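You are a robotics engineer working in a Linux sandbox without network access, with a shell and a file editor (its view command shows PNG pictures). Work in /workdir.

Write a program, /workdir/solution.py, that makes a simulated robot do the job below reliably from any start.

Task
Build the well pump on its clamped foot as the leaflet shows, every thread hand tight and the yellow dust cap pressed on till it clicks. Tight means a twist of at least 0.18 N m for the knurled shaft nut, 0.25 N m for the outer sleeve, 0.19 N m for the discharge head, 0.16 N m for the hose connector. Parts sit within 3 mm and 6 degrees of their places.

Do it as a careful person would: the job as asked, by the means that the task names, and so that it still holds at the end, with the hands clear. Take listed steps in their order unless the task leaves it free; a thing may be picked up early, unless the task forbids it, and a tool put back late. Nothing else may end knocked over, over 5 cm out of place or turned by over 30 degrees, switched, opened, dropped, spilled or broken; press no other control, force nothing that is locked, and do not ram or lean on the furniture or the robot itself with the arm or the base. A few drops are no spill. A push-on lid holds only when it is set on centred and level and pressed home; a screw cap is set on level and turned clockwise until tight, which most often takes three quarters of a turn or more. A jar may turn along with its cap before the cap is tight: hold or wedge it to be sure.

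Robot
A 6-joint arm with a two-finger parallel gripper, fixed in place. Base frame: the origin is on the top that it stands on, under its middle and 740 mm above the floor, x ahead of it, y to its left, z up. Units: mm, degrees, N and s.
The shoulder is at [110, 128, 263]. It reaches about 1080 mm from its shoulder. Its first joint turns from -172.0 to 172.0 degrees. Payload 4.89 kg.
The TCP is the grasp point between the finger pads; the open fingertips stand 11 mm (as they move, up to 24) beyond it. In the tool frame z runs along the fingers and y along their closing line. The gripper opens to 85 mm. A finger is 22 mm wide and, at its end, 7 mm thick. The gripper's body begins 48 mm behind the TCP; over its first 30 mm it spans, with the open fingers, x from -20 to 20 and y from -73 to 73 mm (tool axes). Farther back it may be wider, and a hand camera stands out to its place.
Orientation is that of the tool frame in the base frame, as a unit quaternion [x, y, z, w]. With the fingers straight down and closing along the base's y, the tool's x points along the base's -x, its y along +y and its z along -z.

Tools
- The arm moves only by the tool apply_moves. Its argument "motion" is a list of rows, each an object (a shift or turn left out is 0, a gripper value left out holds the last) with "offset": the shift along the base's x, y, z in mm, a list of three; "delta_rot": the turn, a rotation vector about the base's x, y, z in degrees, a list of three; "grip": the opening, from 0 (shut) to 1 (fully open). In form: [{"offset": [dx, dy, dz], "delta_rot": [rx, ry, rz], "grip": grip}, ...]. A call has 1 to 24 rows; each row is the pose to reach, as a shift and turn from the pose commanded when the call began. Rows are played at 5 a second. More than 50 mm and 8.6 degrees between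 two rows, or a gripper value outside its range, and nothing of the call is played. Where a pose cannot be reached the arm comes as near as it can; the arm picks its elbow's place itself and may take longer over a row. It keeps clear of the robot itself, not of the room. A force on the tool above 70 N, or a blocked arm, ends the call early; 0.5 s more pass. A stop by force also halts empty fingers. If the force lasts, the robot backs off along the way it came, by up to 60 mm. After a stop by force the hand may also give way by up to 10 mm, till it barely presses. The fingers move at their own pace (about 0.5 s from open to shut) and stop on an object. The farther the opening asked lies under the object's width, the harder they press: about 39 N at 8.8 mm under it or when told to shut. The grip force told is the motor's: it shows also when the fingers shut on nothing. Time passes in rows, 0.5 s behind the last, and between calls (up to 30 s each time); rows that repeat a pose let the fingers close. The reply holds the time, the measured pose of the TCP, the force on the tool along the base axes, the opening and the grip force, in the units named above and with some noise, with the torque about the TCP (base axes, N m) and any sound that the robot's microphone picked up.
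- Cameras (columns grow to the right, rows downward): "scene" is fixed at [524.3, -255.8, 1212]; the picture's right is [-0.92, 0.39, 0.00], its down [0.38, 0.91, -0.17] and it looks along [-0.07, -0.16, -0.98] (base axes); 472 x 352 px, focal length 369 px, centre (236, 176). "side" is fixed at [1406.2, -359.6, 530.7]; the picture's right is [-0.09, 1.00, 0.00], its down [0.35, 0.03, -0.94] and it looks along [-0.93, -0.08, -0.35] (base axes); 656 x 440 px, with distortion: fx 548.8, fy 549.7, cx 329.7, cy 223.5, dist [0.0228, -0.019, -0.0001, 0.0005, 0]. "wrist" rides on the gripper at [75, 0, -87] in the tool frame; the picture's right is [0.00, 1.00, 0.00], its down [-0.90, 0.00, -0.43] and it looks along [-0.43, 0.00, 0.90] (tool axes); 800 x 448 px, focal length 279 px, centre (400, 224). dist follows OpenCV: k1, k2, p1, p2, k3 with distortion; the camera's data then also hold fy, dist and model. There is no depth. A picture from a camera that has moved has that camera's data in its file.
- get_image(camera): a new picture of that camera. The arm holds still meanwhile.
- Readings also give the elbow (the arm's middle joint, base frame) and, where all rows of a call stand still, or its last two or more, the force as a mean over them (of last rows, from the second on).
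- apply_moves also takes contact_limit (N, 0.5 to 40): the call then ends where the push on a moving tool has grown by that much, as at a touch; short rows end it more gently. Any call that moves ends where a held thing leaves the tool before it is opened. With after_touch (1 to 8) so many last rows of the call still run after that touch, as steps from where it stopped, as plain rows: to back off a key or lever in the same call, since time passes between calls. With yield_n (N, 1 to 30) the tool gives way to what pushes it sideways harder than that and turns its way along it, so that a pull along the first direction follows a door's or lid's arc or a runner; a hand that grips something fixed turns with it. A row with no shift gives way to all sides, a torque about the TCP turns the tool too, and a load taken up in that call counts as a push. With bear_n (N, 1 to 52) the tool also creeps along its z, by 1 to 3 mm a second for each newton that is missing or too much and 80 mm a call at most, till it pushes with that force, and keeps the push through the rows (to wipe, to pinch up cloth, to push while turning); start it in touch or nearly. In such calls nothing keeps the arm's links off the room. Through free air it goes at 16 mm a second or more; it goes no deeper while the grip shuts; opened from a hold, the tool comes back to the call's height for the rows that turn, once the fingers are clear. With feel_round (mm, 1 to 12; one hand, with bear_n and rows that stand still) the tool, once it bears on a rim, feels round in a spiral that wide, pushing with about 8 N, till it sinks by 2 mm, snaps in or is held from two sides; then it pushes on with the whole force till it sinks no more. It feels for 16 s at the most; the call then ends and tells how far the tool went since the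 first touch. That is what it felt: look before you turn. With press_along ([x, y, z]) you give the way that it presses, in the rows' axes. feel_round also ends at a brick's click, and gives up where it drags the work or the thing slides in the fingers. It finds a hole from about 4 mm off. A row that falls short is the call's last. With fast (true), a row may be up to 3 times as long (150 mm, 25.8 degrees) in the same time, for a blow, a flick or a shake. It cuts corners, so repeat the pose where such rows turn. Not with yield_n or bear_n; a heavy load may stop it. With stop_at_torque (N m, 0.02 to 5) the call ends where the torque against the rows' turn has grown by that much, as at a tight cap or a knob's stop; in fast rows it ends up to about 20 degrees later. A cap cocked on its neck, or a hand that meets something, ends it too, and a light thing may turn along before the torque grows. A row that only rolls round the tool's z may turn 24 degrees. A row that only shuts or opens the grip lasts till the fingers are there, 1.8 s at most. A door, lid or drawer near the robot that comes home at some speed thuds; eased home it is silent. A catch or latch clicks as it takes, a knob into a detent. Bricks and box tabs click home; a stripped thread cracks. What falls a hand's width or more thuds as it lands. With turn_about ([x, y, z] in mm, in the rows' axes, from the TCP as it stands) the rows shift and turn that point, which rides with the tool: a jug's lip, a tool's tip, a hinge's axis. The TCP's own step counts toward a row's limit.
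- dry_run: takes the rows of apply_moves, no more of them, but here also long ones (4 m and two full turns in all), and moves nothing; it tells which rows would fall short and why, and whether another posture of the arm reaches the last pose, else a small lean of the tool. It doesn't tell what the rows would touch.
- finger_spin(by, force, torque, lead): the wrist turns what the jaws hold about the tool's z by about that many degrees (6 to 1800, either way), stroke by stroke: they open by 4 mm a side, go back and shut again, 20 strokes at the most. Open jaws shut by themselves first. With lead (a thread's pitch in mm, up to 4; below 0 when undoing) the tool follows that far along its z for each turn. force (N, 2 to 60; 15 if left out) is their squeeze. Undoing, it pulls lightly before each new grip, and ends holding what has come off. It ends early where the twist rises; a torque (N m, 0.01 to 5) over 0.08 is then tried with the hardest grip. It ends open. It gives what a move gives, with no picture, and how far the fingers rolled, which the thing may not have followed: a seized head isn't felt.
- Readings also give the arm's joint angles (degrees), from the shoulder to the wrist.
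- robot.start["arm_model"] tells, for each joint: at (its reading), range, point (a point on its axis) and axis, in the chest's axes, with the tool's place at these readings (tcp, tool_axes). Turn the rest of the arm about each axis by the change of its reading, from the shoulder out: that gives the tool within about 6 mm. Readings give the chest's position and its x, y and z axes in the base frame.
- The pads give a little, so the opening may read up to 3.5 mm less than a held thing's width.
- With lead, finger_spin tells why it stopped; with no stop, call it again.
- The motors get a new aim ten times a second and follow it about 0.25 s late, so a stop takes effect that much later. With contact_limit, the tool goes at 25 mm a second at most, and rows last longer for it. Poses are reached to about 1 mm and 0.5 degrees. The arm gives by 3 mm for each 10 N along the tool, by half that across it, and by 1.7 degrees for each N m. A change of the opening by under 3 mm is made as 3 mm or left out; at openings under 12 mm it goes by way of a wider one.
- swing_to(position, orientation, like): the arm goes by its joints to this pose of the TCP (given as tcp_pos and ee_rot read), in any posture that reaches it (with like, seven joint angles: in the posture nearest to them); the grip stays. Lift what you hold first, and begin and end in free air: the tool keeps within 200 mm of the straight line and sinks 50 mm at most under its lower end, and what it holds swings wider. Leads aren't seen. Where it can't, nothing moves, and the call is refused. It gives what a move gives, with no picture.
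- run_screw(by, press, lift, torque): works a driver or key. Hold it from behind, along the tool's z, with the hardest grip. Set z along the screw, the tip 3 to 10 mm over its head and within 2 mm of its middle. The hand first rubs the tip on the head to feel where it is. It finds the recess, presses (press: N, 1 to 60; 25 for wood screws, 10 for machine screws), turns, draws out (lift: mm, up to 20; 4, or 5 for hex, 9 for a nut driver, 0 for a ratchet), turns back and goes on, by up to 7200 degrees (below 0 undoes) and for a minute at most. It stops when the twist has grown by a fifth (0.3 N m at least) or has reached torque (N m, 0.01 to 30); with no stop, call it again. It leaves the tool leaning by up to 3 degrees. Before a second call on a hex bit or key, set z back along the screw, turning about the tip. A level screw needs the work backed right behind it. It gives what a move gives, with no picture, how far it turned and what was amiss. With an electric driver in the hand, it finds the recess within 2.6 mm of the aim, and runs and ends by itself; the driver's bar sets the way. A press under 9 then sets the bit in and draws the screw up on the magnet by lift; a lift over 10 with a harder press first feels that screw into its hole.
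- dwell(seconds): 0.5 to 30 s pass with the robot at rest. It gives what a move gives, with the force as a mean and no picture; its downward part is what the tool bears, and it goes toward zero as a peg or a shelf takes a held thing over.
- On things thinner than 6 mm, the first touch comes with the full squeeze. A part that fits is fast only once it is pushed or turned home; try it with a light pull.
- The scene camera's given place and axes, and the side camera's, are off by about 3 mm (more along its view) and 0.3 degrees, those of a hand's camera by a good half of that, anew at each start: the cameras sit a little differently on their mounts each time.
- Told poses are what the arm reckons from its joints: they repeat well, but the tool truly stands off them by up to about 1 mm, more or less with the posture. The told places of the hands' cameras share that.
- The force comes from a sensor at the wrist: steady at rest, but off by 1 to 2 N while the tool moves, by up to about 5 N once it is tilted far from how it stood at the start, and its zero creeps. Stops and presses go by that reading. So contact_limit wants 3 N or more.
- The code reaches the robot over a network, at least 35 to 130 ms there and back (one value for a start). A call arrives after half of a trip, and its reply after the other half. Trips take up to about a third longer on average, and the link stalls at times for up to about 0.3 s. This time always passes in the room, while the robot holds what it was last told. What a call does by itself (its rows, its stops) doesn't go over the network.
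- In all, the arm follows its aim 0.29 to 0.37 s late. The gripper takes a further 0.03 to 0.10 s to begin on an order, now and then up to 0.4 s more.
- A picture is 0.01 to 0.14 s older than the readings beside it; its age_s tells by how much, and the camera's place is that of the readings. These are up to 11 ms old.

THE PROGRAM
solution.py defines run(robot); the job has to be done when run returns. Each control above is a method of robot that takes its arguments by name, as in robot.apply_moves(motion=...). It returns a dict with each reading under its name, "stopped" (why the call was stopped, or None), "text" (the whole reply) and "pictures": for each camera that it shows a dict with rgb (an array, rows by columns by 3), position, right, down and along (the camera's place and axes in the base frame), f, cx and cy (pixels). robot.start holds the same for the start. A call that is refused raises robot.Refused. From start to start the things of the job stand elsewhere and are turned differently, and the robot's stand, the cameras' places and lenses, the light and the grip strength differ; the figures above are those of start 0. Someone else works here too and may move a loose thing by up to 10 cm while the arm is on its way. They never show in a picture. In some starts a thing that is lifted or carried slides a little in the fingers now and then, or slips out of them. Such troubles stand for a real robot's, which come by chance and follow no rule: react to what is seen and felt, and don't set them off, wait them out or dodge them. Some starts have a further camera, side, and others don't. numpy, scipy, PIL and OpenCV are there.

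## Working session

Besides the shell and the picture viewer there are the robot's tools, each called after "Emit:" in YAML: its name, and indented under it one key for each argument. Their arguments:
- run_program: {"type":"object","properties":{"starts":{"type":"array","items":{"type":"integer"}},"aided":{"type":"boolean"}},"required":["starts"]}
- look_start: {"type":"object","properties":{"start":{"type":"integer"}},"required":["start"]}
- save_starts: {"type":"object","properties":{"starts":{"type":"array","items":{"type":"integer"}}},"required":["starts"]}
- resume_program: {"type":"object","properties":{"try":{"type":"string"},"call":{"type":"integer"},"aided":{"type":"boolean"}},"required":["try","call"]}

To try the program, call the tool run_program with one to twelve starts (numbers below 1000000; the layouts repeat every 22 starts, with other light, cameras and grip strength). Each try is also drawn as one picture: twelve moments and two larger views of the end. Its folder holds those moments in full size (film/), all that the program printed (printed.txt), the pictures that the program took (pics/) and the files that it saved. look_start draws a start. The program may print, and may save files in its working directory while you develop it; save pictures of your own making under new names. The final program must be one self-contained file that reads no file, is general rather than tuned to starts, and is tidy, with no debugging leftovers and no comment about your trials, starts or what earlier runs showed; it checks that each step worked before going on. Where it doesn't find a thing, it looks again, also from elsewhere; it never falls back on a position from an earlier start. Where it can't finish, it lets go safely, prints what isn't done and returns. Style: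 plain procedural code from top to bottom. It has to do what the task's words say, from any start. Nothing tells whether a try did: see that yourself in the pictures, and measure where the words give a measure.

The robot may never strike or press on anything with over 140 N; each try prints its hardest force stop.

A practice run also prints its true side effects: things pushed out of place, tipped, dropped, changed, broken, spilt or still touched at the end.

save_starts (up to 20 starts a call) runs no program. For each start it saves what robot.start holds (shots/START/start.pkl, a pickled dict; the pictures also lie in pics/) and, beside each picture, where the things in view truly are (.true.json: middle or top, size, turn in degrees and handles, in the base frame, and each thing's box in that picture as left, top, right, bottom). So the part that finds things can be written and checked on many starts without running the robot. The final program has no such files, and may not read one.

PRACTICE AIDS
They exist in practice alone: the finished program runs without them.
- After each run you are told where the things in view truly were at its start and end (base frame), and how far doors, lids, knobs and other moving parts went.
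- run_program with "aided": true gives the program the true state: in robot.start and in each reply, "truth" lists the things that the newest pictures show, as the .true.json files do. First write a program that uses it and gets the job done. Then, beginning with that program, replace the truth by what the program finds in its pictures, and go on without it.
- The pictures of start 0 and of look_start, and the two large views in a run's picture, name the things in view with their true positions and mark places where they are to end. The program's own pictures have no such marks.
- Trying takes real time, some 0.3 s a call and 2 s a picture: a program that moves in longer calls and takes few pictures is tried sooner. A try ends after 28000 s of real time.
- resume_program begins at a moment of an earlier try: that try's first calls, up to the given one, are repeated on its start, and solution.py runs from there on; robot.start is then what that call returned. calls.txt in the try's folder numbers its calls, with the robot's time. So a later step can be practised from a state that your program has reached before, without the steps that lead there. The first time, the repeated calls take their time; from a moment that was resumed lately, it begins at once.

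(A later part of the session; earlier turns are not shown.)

```bash
cd /workdir && cat src/40_see.py src/42_bench.py src/43_find.py
```

```text
# ---------------------------------------------------------------- pictures

MAT_COLOUR = np.array([74.0, 116.0, 94.0])


def as_view(picture):
    """A picture with its camera's pose, its colours balanced on the bench's green mat."""
    axes = np.column_stack([picture["right"], picture["down"], picture["along"]]).astype(float)
    rgb = np.asarray(picture["rgb"], np.float32)
    red, green, blue = cv2.split(cv2.blur(rgb, (3, 3)) + 4)
    greenish = (green > 1.2 * red) & (green > 1.05 * blue) & (green > 40)
    mat = np.median(rgb[greenish], axis=0) if greenish.mean() > 0.02 else MAT_COLOUR
    told = np.array(picture["position"], float), axes
    return SimpleNamespace(rgb=(rgb * (MAT_COLOUR / mat)).astype(np.float32), told=told, camera=told,
                           focal=np.array([picture["f"], picture.get("fy", picture["f"])], float),
                           centre=np.array([picture["cx"], picture["cy"]], float))


def project(view, points):
    local = (points - view.camera[0]) @ view.camera[1]
    return view.centre + view.focal * local[..., :2] / np.maximum(local[..., 2:], 1.0)


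def sight_lines(view, pixels):
    flat = (np.asarray(pixels, float) - view.centre) / view.focal
    return np.concatenate([flat, np.ones_like(flat[..., :1])], axis=-1) @ view.camera[1].T


def on_level(view, pixels, height):
    """Where these pixels lie on the level plane at this height."""
    lines = sight_lines(view, pixels)
    return view.camera[0] + lines * (height - view.camera[0][2]) / np.minimum(lines[..., 2:], -0.05)


def sample(view, image, points):
    """An image's values where these points show; zero outside the picture."""
    pixels = project(view, points).astype(np.float32).reshape(-1, 2)
    rows = np.resize(pixels, (len(pixels) // 1024 + 1, 1024, 2))
    values = cv2.remap(image, rows, None, cv2.INTER_LINEAR).reshape((-1,) + image.shape[2:])
    return values[:len(pixels)].reshape(points.shape[:-1] + image.shape[2:])


def ramp(value, low, high):
    return np.clip((value - low) / (high - low), 0, 1)


def colours(rgb):
    """How well each pixel fits each of the job's colours, from 0 to 1."""
    red, green, blue = np.moveaxis(rgb + 6, -1, 0)
    cool, warm, light = np.log(green / red), np.log(green / blue), (red + green + blue) / 3
    plain = ramp(np.abs(cool - 0.03), 0.26, 0.14) * ramp(np.abs(warm - 0.04), 0.3, 0.16)
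    mat = ramp(cool, 0.16, 0.3) * ramp(warm, 0.02, 0.09) * ramp(warm, 0.45, 0.3) * ramp(green, 22, 36)
    white = plain * ramp(light, 125, 170)
    brass = ramp(cool, 0.18, 0.02) * ramp(cool, -0.6, -0.4) * ramp(warm, 0.22, 0.42)
    return {"mat": mat, "solid": 1 - mat, "white": white, "brass": brass,
            "gleam": np.maximum(white, brass * ramp(light, 60, 85)),
            "paper": plain * ramp(light, 110, 150),
            "dark": plain * ramp(light, 115, 80),
            "steel": plain * ramp(light, 50, 80),
            "dim": ramp(light, 110, 75),
            "yellow": ramp(cool, -0.6, -0.4) * ramp(warm, 0.6, 0.9) * ramp(light, 90, 115),
            "red": ramp(cool, -0.4, -0.7) * ramp(warm, 0.5, 0.3)}


def tints(view):
    if not hasattr(view, "tints"):
        view.tints = colours(cv2.GaussianBlur(view.rgb, (0, 0), 0.6))
    return view.tints


def placed(points, spots):
    """The points of a model at each of many spots (x, y, yaw) on the bench."""
    cos, sin = np.cos(np.radians(spots[:, 2:])), np.sin(np.radians(spots[:, 2:]))
    x, y, z = points.T
    return np.stack([spots[:, :1] + cos * x - sin * y, spots[:, 1:2] + sin * x + cos * y, z + 0 * cos], axis=-1)


def best_spot(score, spots, steps):
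    """The spot that scores best, refined from the best of these in ever smaller steps, and its score."""
    scores = np.concatenate([score(spots[k:k + 4000]) for k in range(0, len(spots), 4000)])
    nudges = grid(*[(-1, -0.5, 0, 0.5, 1) if step else (0,) for step in steps]) * steps
    for scale in (1, 1, 0.5, 0.25, 0.12):
        spots = spots[np.argmax(scores)] + nudges * scale
        scores = score(spots)
    return spots[np.argmax(scores)], scores.max()


def rim_points(view, pose, rim, reach):
    """Points, in a part's frame, of the sharpest edges near a rim: (height, radius, how the colour changes outward)."""
    height, radius, change = rim
    spokes = np.array([heading(angle) for angle in range(0, 360, 5)])
    steps = np.arange(-reach - 0.3, reach + 0.31, 0.1)
    points = spokes[:, None] * (radius + steps)[:, None] + UP * height
    shades = (sample(view, view.rgb, pose[0] + points @ pose[1].T) * change).mean(axis=2)
    slopes = ndimage.gaussian_filter1d(shades, 3, axis=1, order=1, mode="nearest")
    sharpest = slopes.argmax(axis=1)
    clear = (slopes.max(axis=1) > 0.5) & (sharpest > 2) & (sharpest < len(steps) - 3)
    return points[np.arange(len(spokes)), sharpest][clear]


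def fit_rim(view, pose, rim, reaches=(3.0, 1.5, 0.9)):
    """A part's pose slid across its axis to fit a rim, the rim's radius, and the share of the rim that showed."""
    circle = np.array([0.0, 0.0, rim[1]])
    for reach in reaches:
        points = rim_points(view, pose, rim, reach)[:, :2]
        if len(points) < 10:
            return pose, rim[1], 0.0
        slack = 0.1 if reach == reaches[-1] else 3.0

        def misses(circle):
            return np.append(np.linalg.norm(points - circle[:2], axis=1) - circle[2], slack * (circle[2] - rim[1]))

        circle = least_squares(misses, [0.0, 0.0, rim[1]], loss="soft_l1", f_scale=0.1).x
        circle = least_squares(misses, circle, loss="cauchy", f_scale=0.15).x
        pose = compose(pose, (circle * [1, 1, 0], np.eye(3)))
    return pose, circle[2], np.sum(np.abs(misses(circle)[:-1]) < 0.3) / 72


def corner_bearing(view, centre, radius, change=1):
    """Which way a corner of a hexagon points, and how plainly, given how the colour changes outward."""
    angles = np.arange(0, 360, 3)
    spokes = np.array([heading(angle) for angle in angles])
    shades = sum(sample(view, view.rgb, centre + spokes * radius * scale) for scale in (0.94, 1, 1.06))
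    shades = (shades * change).mean(axis=1)
    wave = -np.mean(shades * np.exp(6j * np.radians(angles))) / 3
    return np.degrees(np.angle(wave)) / 6, abs(wave)

# ---------------------------------------------------------------- the bench and the leaflet

LEAFLET_SIZE, LEAFLET_LEAN = np.array([211.0, 305.0]), 29.0


def bench_mask(view):
    """The largest stretch of mat in a picture."""
    labels, count = ndimage.label(ndimage.binary_opening(tints(view)["mat"] > 0.6, iterations=2))
    return labels == 1 + np.argmax(np.bincount(labels.ravel(), minlength=2)[1:])


def loose_things(view):
    """Rough places of the patches that the mat surrounds."""
    mat = bench_mask(view)
    labels, count = ndimage.label(ndimage.binary_fill_holes(mat) & (tints(view)["mat"] < 0.2))
    middles = ndimage.center_of_mass(labels > 0, labels, [k for k in range(1, count + 1) if np.sum(labels == k) > 12])
    return on_level(view, np.reshape(middles, (-1, 2))[:, ::-1], 10)


def find_leaflet(views, middle):
    """The pose of the middle of the leaflet's lower edge, with y pointing behind it."""
    half, tall = LEAFLET_SIZE

    def on_sheet(points):
        return np.insert(points, 1, 0, axis=1) @ turn([-LEAFLET_LEAN, 0, 0]).T + UP * 5

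    def frame(margin):
        across, up = np.linspace(-half, half, 8) * 0.9, tall * np.array([0.05, 0.15, 0.3, 0.55, 0.85])
        return on_sheet(np.vstack([grid(across, (-margin, tall + margin)), grid((-half - margin, half + margin), up)]))

    inside, around = np.vstack([frame(-9), on_sheet(grid((-130, 0, 130), (70, 150)))]), frame(9)
    layers = []
    for view in views:
        sheet = cv2.morphologyEx(tints(view)["paper"], cv2.MORPH_CLOSE, np.ones((7, 7)))
        printed = ramp(cv2.blur(sheet - tints(view)["paper"], (21, 21)), 0, 0.08)
        layers.append((view, (sheet * (0.3 + 0.7 * printed) - tints(view)["mat"]).astype(np.float32)))

    def score(spots):
        return sum(sample(view, layer, placed(inside, spots)).mean(axis=1)
                   - 0.8 * sample(view, layer, placed(around, spots)).mean(axis=1) for view, layer in layers)

    spots = grid(np.arange(-640, 641, 20), np.arange(-640, 641, 20), np.arange(0, 360, 7.5))
    behind = -spots[:, 0] * np.sin(np.radians(spots[:, 2])) + spots[:, 1] * np.cos(np.radians(spots[:, 2]))
    facing = (behind > 100) & (behind > 0.5 * np.hypot(spots[:, 0], spots[:, 1]))
    spot, fit = best_spot(score, spots[facing] + [middle[0], middle[1], 0], (20, 20, 6))
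    log('leaflet', spot, fit)  #DBG
    return standing_at(*spot)

# ---------------------------------------------------------------- finding the parts

def likeness(views, marks, spots):
    """How well a thing's marks show at each spot, from 0 to 1, in the two views that show them best."""
    scores = np.ones((len(views), len(spots)))
    for colour, points in marks:
        there = placed(points, spots)
        scores *= [sample(view, tints(view)[colour], there).mean(axis=1) for view in views]
    return np.sort(scores ** (1 / len(marks)), axis=0)[-2:].mean(axis=0)


def sightings(views, marks, places, most, yaws=(0,)):
    """The best few (score, spot), best first, for a thing with these marks near these places."""
    spots = places * [1, 1, 0]
    spots = spots[likeness(views, marks[:1], spots) > 0.3]
    spots = spots[likeness(views, marks[-1:], spots) > 0.25]
    spots = np.vstack([spots + [0, 0, yaw] for yaw in yaws])
    scores, found = likeness(views, marks, spots), []
    while len(found) < most and len(spots):
        best = spots[np.argmax(scores)]
        spot, score = best_spot(lambda trials: likeness(views, marks, trials), best[None], (3, 3, 8 * (len(yaws) > 1)))
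        found.append((score, spot))
        apart = np.linalg.norm(spots[:, :2] - best[:2], axis=1) > 25
        spots, scores = spots[apart], scores[apart]
    return sorted(found, key=lambda entry: -entry[0])


def part_at(kind, spot):
    """A part as it waits on the mat; the long ones lie, with their upper end toward the spot's yaw."""
    if not kind.lies:
        return SimpleNamespace(kind=kind, pose=standing_at(*spot), settled=True)
    axis = heading(spot[2])
    middle = np.array([spot[0], spot[1], 29.5 if kind is SLEEVE else 16])
    return SimpleNamespace(kind=kind, pose=(middle - axis * kind.height / 2, frame_along(axis)), settled=True)


def middle_of(part):
    return part.pose[0] + part.pose[1][:, 2] * part.kind.height / 2


def tilt_of(part):
    return np.degrees(np.arccos(np.clip(part.pose[1][2, 2], -1, 1)))


def stands(part):
    """Whether a part stands upright on the mat."""
    return tilt_of(part) < 3 and abs(part.pose[0][2]) < 3


def bench_places(cell, step):
    """Places on the bench in front of the leaflet."""
    along = (cell.middle - cell.leaflet[0]) @ cell.leaflet[1][:, 0]
    places = grid(np.arange(along - 750, along + 750, step), np.arange(-580, 60, step), (0,))
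    return cell.leaflet[0] + places @ cell.leaflet[1].T


def mat_places(cell, views):
    """Places within easy reach, and how much of what lies round each is mat."""
    places = bench_places(cell, 30)
    reach = np.linalg.norm((places - SHOULDER)[:, :2], axis=1)
    places = places[(reach > 360) & (reach < 760)]
    around = places[:, None] + circles(0, 45, 95)
    shares = [sample(view, ndimage.binary_fill_holes(bench_mask(view)).astype(np.float32), around) for view in views]
    return places, np.max(shares, axis=0).mean(axis=1)


def find_parts(cell, views):
    """The parts still to be fitted that these views show; each thing goes to the kind that it is most like."""
    places = bench_places(cell, 5)
    for solid in fixed_solids(cell):
        places = places[distance_to(places + UP * 5, solid) > 4]
    wanted = [step.kind.name for step in cell.steps]
    yaws = {SLEEVE.name: range(0, 180, 15), CONNECTOR.name: range(0, 360, 20)}
    found = [(score, part_at(kind, spot)) for kind in KINDS if kind.name in wanted for score, spot in
             sightings(views, kind.marks, places, 2 * wanted.count(kind.name) + 3, yaws.get(kind.name, (0,)))]
    parts = []
    for score, part in sorted(found, key=lambda entry: -entry[0] * entry[1].kind.trust):
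        body = moved_balls(part_balls(part.kind), part.pose)
        taken = [solid for other in parts for solid in part_solids(other)]
        inside = clearance(np.append(middle_of(part), 0)[None], taken) < 6 or clearance(body, taken) < -8
        if score > 0.62 and part.kind.name in wanted and not inside:
            wanted.remove(part.kind.name)
            parts.append(part)
            part.score = score  #DBG
    return parts


def edge_bearing(view, spot, half_length, half_width, height):
    """The yaw near the spot's that runs along and across the straight edges of a thing."""
    along, across = np.arange(-half_length, half_length, 0.5), np.arange(-half_width, half_width, 0.5)
    shades = sample(view, view.rgb, placed(grid(along, across, (height,)), spot[None])[0]).mean(axis=1)
    shades = shades.reshape(len(along), len(across))
    slope = ndimage.gaussian_filter(shades, 2, order=(1, 0)) + 1j * ndimage.gaussian_filter(shades, 2, order=(0, 1))
    slope = slope[5:-5, 5:-5]
    return spot[2] + np.degrees(np.angle(np.sum(slope ** 4 / (np.abs(slope) ** 2.5 + 1e-6)))) / 4


def sleeve_ends(view, spot):
    """The lying sleeve's spot, from its two ends and the seam of the band at its lower end, and how plainly they show."""
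    along, across = np.arange(-85, 85.1, 0.25), np.arange(-20, 21, 2.0)
    points = grid(along, across, (0,))
    points[:, 2] = 29.5 + np.sqrt(29 ** 2 - points[:, 1] ** 2)
    shades = np.log(sample(view, view.rgb, placed(points, spot[None])[0]) + 10).reshape(len(along), len(across), 3)
    edges = np.sqrt(np.linalg.norm(ndimage.gaussian_filter1d(shades, 2, axis=0, order=1), axis=2)).mean(axis=1)
    edges = ndimage.gaussian_filter1d(edges, 2)
    trials = grid(np.arange(-20, 20.1, 0.25), (1, -1))
    low, seam, plain, high = (np.interp(trials[:, 0] + trials[:, 1] * at, along, edges) for at in (-61.7, -54.3, 54.3, 61.7))
    scores = np.cbrt(np.maximum(low - plain, 0) * np.maximum(seam - plain, 0) * np.maximum(high - plain, 0))
    shift, way = trials[np.argmax(scores)]
    return spot + heading(spot[2]) * shift + [0, 0, 90 - 90 * way], scores.max()


def fit_lying(view, part):
    """A lying part's place and direction from a close picture, and how like it the picture is."""
    kind, middle = part.kind, middle_of(part)
    spot = np.array([middle[0], middle[1], bearing(part.pose[1][:, 2])])
    nudges = grid(np.arange(-9, 9.1, 0.75), np.arange(-9, 9.1, 0.75), (0,))
    for _ in range(3):
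        spot[2] = edge_bearing(view, spot, *((48, 22, 52) if kind is SLEEVE else (23, 13, 29)))
        scores = likeness([view], kind.marks, spot + nudges)
        spot = spot + np.average(nudges, axis=0, weights=np.exp(80 * (scores - scores.max())))
    if kind is SLEEVE:
        spot, plain = sleeve_ends(view, spot)
        log('band', spot, plain)  #DBG
        return part_at(kind, spot).pose, 4 * plain
    return part_at(kind, spot).pose, scores.max()
```

```bash
cd /workdir && cat src/44_survey.py src/46_fallen.py src/50_grasp.py src/55_handle.py
```

```text
# ---------------------------------------------------------------- looking about

LOOK_DISTANCE = 235


def scenery_at(leaflet):
    """The leaflet on its stand and the partition behind it, as solids."""
    half, tall = LEAFLET_SIZE
    sheet = compose(leaflet, (np.zeros(3), turn([-LEAFLET_LEAN, 0, 0])))
    return [box(sheet, (-half - 8, -8, 0), (half + 8, 100, tall + 8)), box(leaflet, (-1200, 170, 0), (1200, 340, 450))]


def snap(cell):
    play(cell, [cell.aim] * 2)
    reply = cell.robot.get_image(camera="wrist")
    cell.truth = reply.get("truth", [])  #DBG
    view = as_view(reply["pictures"]["wrist"])
    view.camera = compose(view.told, cell.camera_error)
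    return view


def viewpoints(cell, place, yaws, leans):
    """Tool poses that bring the hand camera to this place, best first."""
    balls, solids, found = hand_balls(85), all_solids(cell), []
    for lean in leans:
        for yaw in yaws:
            axes = hand_rotation(yaw, lean)
            pose = place - axes @ cell.mount[0], axes
            room = room_at(pose, balls, solids)
            if room > 12:
                roll = abs(arm_joints(pose)[5] - cell.reply["joint angles"][-1])
                found.append((min(room, 30) - roll / 20 - abs(lean - leans[0]), pose))
    return [pose for score, pose in sorted(found, key=lambda entry: -entry[0])]


def look_from(cell, place, yaws, leans):
    """A picture with the hand camera at this place; None if the arm can't get it there."""
    for pose in viewpoints(cell, place, yaws, leans)[:12:2]:
        if travel(cell, pose, 85):
            return snap(cell)
    return None


def survey_views(cell, columns, rows):
    """Pictures from above the bench, at these distances beside the parts' middle and before the leaflet."""
    origin, axes = cell.leaflet
    along, across = (cell.middle - origin) @ axes[:, 0], bearing(axes[:, 1])
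    if (cell.aim[0] - cell.middle) @ axes[:, 0] > 0:
        columns = columns[::-1]
    views = []
    for k, column in enumerate(columns):
        for row in rows[::(-1) ** k]:
            for share in (1, 0.75, 0.5):
                place = origin + axes @ [along + column * share, -row, 450]
                view = look_from(cell, place, (across, across + 180), (-10, -25))
                if view is not None:
                    views.append(view)
                    break
    return views


def calibrate(cell):
    """Look at the foot's dark seal from all sides, to fix both the shaft's place and how the hand camera sits."""
    seal, seen = (55, 10, 1), []
    over = cell.foot[0] + UP * (55 + LOOK_DISTANCE)
    yaws = [yaw for yaw in np.arange(-150, 151, 10) + bearing(over - SHOULDER) if viewpoints(cell, over, (yaw,), (-25,))]
    for k, yaw in enumerate(yaws[::max(1, (len(yaws) - 1) // 5)]):
        view = (look_from(cell, over + heading(yaw + 90) * 40 * (-1) ** k, (yaw,), (-25,))
                or look_from(cell, over, (yaw,), (-25,)))
        if view is not None:
            pose, radius, share = fit_rim(view, cell.foot, seal, (4.5, 3.0, 1.5, 0.9))
            if share > 0.4:
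                seen.append((view, project(view, pose[0] + UP * 55)))
    if len(seen) < 3:
        return False

    def misses(guess):
        gaps = []
        for view, pixel in seen:
            view.camera = compose(view.told, (guess[2:5], turn(guess[5:])))
            gaps += list((on_level(view, pixel, 55)[:2] - guess[:2]) / 0.3)
        return np.concatenate([gaps, guess[2:5] / 1.7, guess[5:] / 0.17])

    best = least_squares(misses, np.concatenate([cell.foot[0][:2], np.zeros(6)])).x
    log('calib', best, 'res', misses(best)[:-6] * .3)  #DBG
    cell.camera_error = best[2:5], turn(best[5:])
    cell.foot = standing_at(best[0], best[1], bearing(cell.foot[1][:, 0]))
    return np.abs(misses(best)).max() < 6


def take_stock(cell):
    """Survey the bench for the parts still to be fitted, more widely if some don't show."""
    views = []
    for columns, rows in (((-330, 0, 330), (140, 350)), ((-560, -170, 170, 560), (60, 250, 440))):
        views += survey_views(cell, columns, rows)
        if cell.foot is None and not find_foot(cell, views):
            continue
        for view in views:
            view.camera = compose(view.told, cell.camera_error)
        cell.parts, cell.mat = find_parts(cell, views), mat_places(cell, views)
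        versus(cell)  #DBG
        if len(cell.parts) == len(cell.steps):
            return
    if cell.foot is None:
        raise Unfinished("the pump's foot wasn't found")


def find_foot(cell, views):
    for score, spot in sightings(views, FOOT_MARKS, bench_places(cell, 5), 3, range(0, 180, 15)):
        log('foot', score, spot)  #DBG
        cell.foot = standing_at(*spot)
        if score > 0.65 and calibrate(cell):
            return True
    cell.foot = None
    return False


def is_there(view, part):
    """Bring a part's place up to date from a close picture; False if it doesn't show where it was."""
    middle = middle_of(part)
    spot = np.array([middle[0], middle[1], bearing(part.pose[1][:, 2])])
    marks = part.kind.upright_marks if stands(part) else part.kind.marks
    nudges = grid(np.arange(-9, 9.1, 1), np.arange(-9, 9.1, 1), (0,))
    scores = likeness([view], marks, spot + nudges)
    part.score = scores.max()  #DBG
    if scores.max() < 0.66:
        return False
    part.pose = shifted(part.pose, np.average(nudges, axis=0, weights=np.exp(60 * (scores - scores.max()))))
    return True


def inspect(cell, part, yaws):
    """Look straight down on a part and fix its pose. False if it, or a thing near it, is no longer where it was."""
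    middle = middle_of(part)
    place = middle * [1, 1, 2] + UP * LOOK_DISTANCE
    view = look_from(cell, place, yaws, (-25,)) or look_from(cell, place, range(0, 360, 15), (-25, -10, -35, 5))
    if view is None:
        outward = unit((middle - SHOULDER) * [1, 1, 0]) * np.sign(550 - np.linalg.norm(middle[:2]))
        view = look_from(cell, place + outward * 70, range(0, 360, 15), (-25, -10, -35, 5))
    if view is None or not is_there(view, part):
        log('not there', part.kind.name, view is None, getattr(part, 'score', 0))  #DBG
        return False
    if stands(part):
        part.pose, radius, share = fit_rim(view, standing_at(*part.pose[0][:2]), part.kind.rim)
        log('rim', part.pose[0] - middle, radius - part.kind.rim[1], share)  #DBG
    else:
        part.pose, share = fit_lying(view, part)
    for other in cell.parts:
        column, row = project(view, middle_of(other))
        plain = np.linalg.norm(middle_of(other) - middle) < 170 and 40 < row < 215
        if other is not part and plain and not hidden(cell, view, other) and not is_there(view, other):
            log('neighbour gone', other.kind.name, other.score, middle_of(other))  #DBG
            cell.doubt = True
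    return share > 0.35


def hidden(cell, view, part):
    """Whether something may stand between the camera and a part."""
    sight = ball_row(middle_of(part), view.camera[0], part.kind.outline[0][0])
    return clearance(sight[sight[:, 2] > 45], all_solids(cell, part)) < 5


def open_cell(robot):
    """Take in the bench from the first pictures and lift the hand clear of whatever it starts beside."""
    cell = SimpleNamespace(robot=robot, held=None, foot=None, parts=[], steps=list(STEPS), doubt=False, missed=[], clicks=0,
                           pump=[(36, 0, 22), (26, 0, 55), (5.8, 0, 137), (4, 0, 152)],
                           camera_error=(np.zeros(3), np.eye(3)))
    note(cell, robot.start)
    cell.aim = cell.tool
    scene, wrist = as_view(robot.start["pictures"]["scene"]), as_view(robot.start["pictures"]["wrist"])
    cell.mount = compose(inverse(cell.tool), wrist.told)
    cell.middle = np.median(loose_things(scene), axis=0)
    cell.leaflet = find_leaflet([scene, wrist], cell.middle)
    cell.scenery = scenery_at(cell.leaflet)
    play(cell, [raised(cell.aim, height) for height in np.linspace(cell.aim[0][2], 520, 10)], 85)
    swing = turn(UP * wrap(bearing(cell.middle - SHOULDER) - bearing(cell.aim[0] - SHOULDER)))
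    play(cell, swing_between(cell.aim, (SHOULDER + swing @ (cell.aim[0] - SHOULDER), swing @ cell.aim[1])))
    return cell

# ---------------------------------------------------------------- parts that have fallen

def views_round(cell, middle):
    """Slanting pictures of a place from three sides."""
    views = []
    for side in range(0, 360, 120):
        for way in (side, side + 40, side - 40):
            place = middle * [1, 1, 0] + heading(way) * 130 + UP * 235
            sight = ball_row(middle, place, 15)
            if clearance(sight[sight[:, 2] > 60], fixed_solids(cell)) > 5:
                view = look_from(cell, place, range(way - 90, way + 91, 15), (-25, -15))
                if view is not None:
                    views.append(view)
                    break
    return views

# ---------------------------------------------------------------- choosing a grasp

def grasp_pose(part, yaw, lean):
    """The tool's pose for gripping a part, and the part's width there."""
    axes = hand_rotation(yaw, lean)
    if not stands(part):
        width, along, depth = part.kind.side_grip
        tips = part.pose[0] + part.pose[1][:, 2] * along + axes[:, 2] * depth
        lowest = np.min(moved_balls(part_balls(part.kind), part.pose)[:, 2])
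        tips[2] = max(tips[2], max(0, lowest) + 1.5 + 11 * abs(axes[2, 0]))
        return (tips - axes[:, 2] * fingertip(width), axes), width
    width, low = part.kind.grip
    side = 1 if lean <= 0 else -1
    corner = part.pose[0] + UP * low + heading(yaw) * side * 11 * np.cos(np.radians(2 * lean))
    return (corner - axes @ [-11 * side, 0, fingertip(width)], axes), width


def grasp_options(cell, part, leans, yaws):
    """The grasps of a part that have room and haven't just failed, best first."""
    solids, options = all_solids(cell, part), []
    for lean, yaw in grid(leans, yaws):
        pose, width = grasp_pose(part, yaw, lean)
        gap = min(85, width + 14)
        balls = hand_balls(gap)
        if room_at(pose, balls, solids) < 3 or any(len(line_between(pose, missed, 8, 4)) == 1 for missed in cell.missed[-3:]):
            continue
        for back in (UP, -pose[1][:, 2]):
            above = shifted(pose, back * 45 / back[2] ** 0.5)
            room = min(room_at(step, balls, solids) for step in line_between(above, pose, 12, 8) + [above])
            if room >= 3:
                score = min(room, 20) - abs(arm_joints(pose)[5]) / 40 - abs(lean - leans[0]) / 3
                options.append(SimpleNamespace(pose=pose, above=above, width=width, gap=gap, yaw=yaw, lean=lean, score=score))
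                break
    return sorted(options, key=lambda option: -option.score)


def way_out(cell):
    """Poses that lift the part just gripped: straight up, or first a little aside where something overhangs it."""
    solids, balls = all_solids(cell), carried_balls(cell.gap, cell.held)

    def way(aside):
        low, high = shifted(cell.aim, UP * 7), shifted(cell.aim, aside + UP * 50)
        return ([low] + line_between(low, shifted(low, aside), 10, 8) if aside.any() else []) + line_between(
            shifted(low, aside), high, 15, 8)

    def merit(aside):
        rooms = [min(room_at(pose, balls, solids), 8) for pose in way(aside)]
        return min(rooms[-3:]) + 0.5 * min(rooms) - np.linalg.norm(aside) / 20

    asides = [np.zeros(3)] + [heading(angle) * length for length in (15, 30, 45) for angle in range(0, 360, 30)]
    return way(asides[0] if merit(asides[0]) > 8 else max(asides, key=merit))


# ---------------------------------------------------------------- picking up and putting down

ALL_YAWS = range(0, 360, 10)


def held_pose(cell):
    return compose(cell.tool, cell.held.in_hand)


def tool_for(part, pose):
    return compose(pose, inverse(part.in_hand))


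def holding(cell):
    return cell.held is not None and abs(cell.gap - cell.held.width) < 4


def pick_up(cell, part, grasps):
    """Grip a part with the best of these grasps that the arm gets to, and lift it a little. False if that failed."""
    for grasp in grasps[:6]:
        log('PICK', part.kind.name, part.pose[0], grasp.yaw, grasp.lean, grasp.score)  #DBG
        if travel(cell, grasp.above, grasp.gap):
            break
        cell.missed.append(grasp.pose)
    else:
        return False
    if feel_toward(cell, grasp.pose, 6):
        set_gap(cell, max(0, grasp.width - 12))
        if abs(cell.gap - grasp.width) < 3.5 and (not stands(part) or note_grip(cell, part, grasp)):
            part.in_hand = compose(inverse(cell.tool), part.pose)
            part.width, part.open_gap, part.lean = cell.gap, grasp.gap, grasp.lean
            cell.held = part
            play(cell, way_out(cell))
            return holding(cell)
        brief(cell, 'bad grip')  #DBG
        set_gap(cell, grasp.gap)
    cell.missed.append(grasp.pose)
    glide(cell, grasp.above, step=20)
    return False


def note_grip(cell, part, grasp):
    """See how an upright part sits in the shut fingers. False if it doesn't show there."""
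    view = snap(cell)
    seen, radius, share = fit_rim(view, part.pose, part.kind.rim)
    shift, closing = seen[0] - part.pose[0], cell.tool[1][:, 1]
    log('  grip', shift @ turn(UP * grasp.yaw), radius - part.kind.rim[1], share, cell.gap, cell.reply['finger_force'], 'y', (seen[0] - cell.tool[0]) @ closing)  #DBG
    true_in_hand(cell, part, view, 'grip')  #DBG
    if grasp.lean > -15:
        shift = closing * (shift @ closing)
    yaw = corner_bearing(view, seen[0] + UP * 10, 5.6)[0] if part.kind is IMPELLER else 0
    part.pose = standing_at(*(part.pose[0] + shift)[:2], yaw)
    return share > 0.2


def release(cell):
    part, cell.held = cell.held, None
    set_gap(cell, part.open_gap)


def room_for(cell, poses):
    """How well the hand can bring the held part to all these poses and open there; under 1 if it can't."""
    part = cell.held
    tools = [tool_for(part, pose) for pose in poses]
    room = min(room_at(tool, hand_balls(part.open_gap), all_solids(cell, part)) for tool in tools)
    return room if room < 1 else min(room, 15) + 12 - abs(arm_joints(tools[0])[5]) / 15


def free_places(cell, part):
    """Bare places on the mat within easy reach, the roomiest first."""
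    places, on_mat = cell.mat
    room = np.min([distance_to(places + UP * z, solid) for solid in all_solids(cell, part) for z in (10, 120)], axis=0)
    merit = np.minimum(room, 170) + 400 * on_mat - np.abs(np.linalg.norm((places - SHOULDER)[:, :2], axis=1) - 540) / 6
    merit -= np.linalg.norm(places - cell.foot[0], axis=1) / 8 + 3 * np.maximum(0, np.abs(bearing((places - SHOULDER).T)) - 70)
    return places[np.argsort(-merit)][:12]


def put_down(cell, poses_at):
    """Set the held part on a bare place, in the best of the poses that poses_at gives for that place."""
    part = cell.held
    for place in free_places(cell, part):
        merit, pose = max([(room_for(cell, (pose, shifted(pose, UP * 40))), pose) for pose in poses_at(place)],
                          key=lambda entry: entry[0], default=(0, None))
        if merit > 4 and travel(cell, tool_for(part, shifted(pose, UP * 30))):
            log('PUT', place, merit, 'tilt', np.degrees(np.arccos(min(1, pose[1][2, 2]))))  #DBG
            feel_toward(cell, tool_for(part, shifted(pose, -UP * 12)), 5)
            part.pose = pose
            release(cell)
            back = -cell.aim[1][:, 2] if cell.aim[1][2, 2] > -0.75 else UP
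            glide(cell, shifted(cell.aim, back * 50), step=20)
            return True
        if not holding(cell):
            return False
    return False


def resting_poses(part, place, lean):
    """The poses in which a held part touches the mat at this place, with the hand at this lean."""
    poses = []
    for yaw in range(0, 360, 15):
        axes = hand_rotation(yaw, lean) @ part.in_hand[1]
        lowest = np.min(part_balls(part.kind)[:, :3] @ axes[2])
        poses.append((place - axes[:, 2] * [1, 1, 0] * part.kind.height / 2 - UP * lowest, axes))
    return poses


def raising_grasps(cell, part, yaws):
    """Grasps of a lying or fallen part from its upper end, with which the hand can turn it toward upright."""
    tilt = tilt_of(part)
    leans = [lean for lean in range(-70, 36, 5) if lean <= max(-65, part.kind.steepest - tilt + 1)]
    return grasp_options(cell, part, sorted(leans, key=lambda lean: abs(lean + tilt / 2))[:7], yaws)


def handy_poses(cell, poses):
    """Those of the held part's poses from which it can be stood up best."""
    trials = [SimpleNamespace(kind=cell.held.kind, pose=pose) for pose in poses]
    if stands(trials[0]):
        return poses
    merits = [max([grasp.score for grasp in raising_grasps(cell, trial, (bearing(trial.pose[1][:, 2]),))], default=-20)
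              for trial in trials]
    return [pose for pose, merit in zip(poses, merits) if merit > max(merits) - 6]


def put_back(cell):
    """Set the held part down on the mat the way up that it was."""
    return put_down(cell, lambda place: handy_poses(cell, resting_poses(cell.held, place, cell.held.lean)))


def put_upright(cell):
    """Set the held part down as nearly upright as the hand can; a flat part falls the rest of the way."""
    part = cell.held
    ideal = wrap(np.degrees(np.arctan2(-part.in_hand[1][0, 2], -part.in_hand[1][2, 2])) - 90) + 90
    leans = [ideal] if part.kind.lies else sorted({min(ideal, lean) for lean in (60, 55, 50, 45)}, reverse=True)
    return any(holding(cell) and put_down(cell, lambda place: resting_poses(part, place, lean)) for lean in leans)


def stand_up(cell, part):
    """Turn a lying or fallen part toward upright, or first lay it where the hand can get at its upper end."""
    top, flat = bearing(part.pose[1][:, 2]), abs(tilt_of(part) - 90) > 80
    grasps = raising_grasps(cell, part, ALL_YAWS if flat else (top,))
    if grasps:
        return pick_up(cell, part, grasps) and put_upright(cell)
    grasps = grasp_options(cell, part, sorted(range(-40, 41, 5), key=abs), range(0, 360, 20) if flat else (top, top + 180))
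    return pick_up(cell, part, grasps) and put_back(cell)


def fetch(cell, step):
    """Pick up a part for this step, held as the step needs it. False if things aren't as they were last seen."""
    for _ in range(5):
        parts = sorted([part for part in cell.parts if part.kind is step.kind],
                       key=lambda part: np.linalg.norm(part.pose[0] - cell.foot[0]))
        if not parts:
            return False
        choices = ((part, grasp_options(cell, part, step.leans, ALL_YAWS)) for part in parts if stands(part))
        part, grasps = next((choice for choice in choices if choice[1]), (parts[0], []))
        if not inspect(cell, part, [grasp.yaw for grasp in grasps[:1]]):
            return False
        if cell.doubt and not cell.surveyed:
            return False
        if not stands(part):
            if not stand_up(cell, part):
                return False
            continue
        yaws = [grasp.yaw for grasp in grasps[:1]]
        grasps = grasp_options(cell, part, step.leans, yaws) or grasp_options(cell, part, step.leans, ALL_YAWS)
        if grasps:
            return pick_up(cell, part, grasps)
        grasps = grasp_options(cell, part, (-10, 0, -20, 15, -30, 30, -45, 45), ALL_YAWS)
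        if not (pick_up(cell, part, grasps) and put_back(cell)):
            return False
    return False
```

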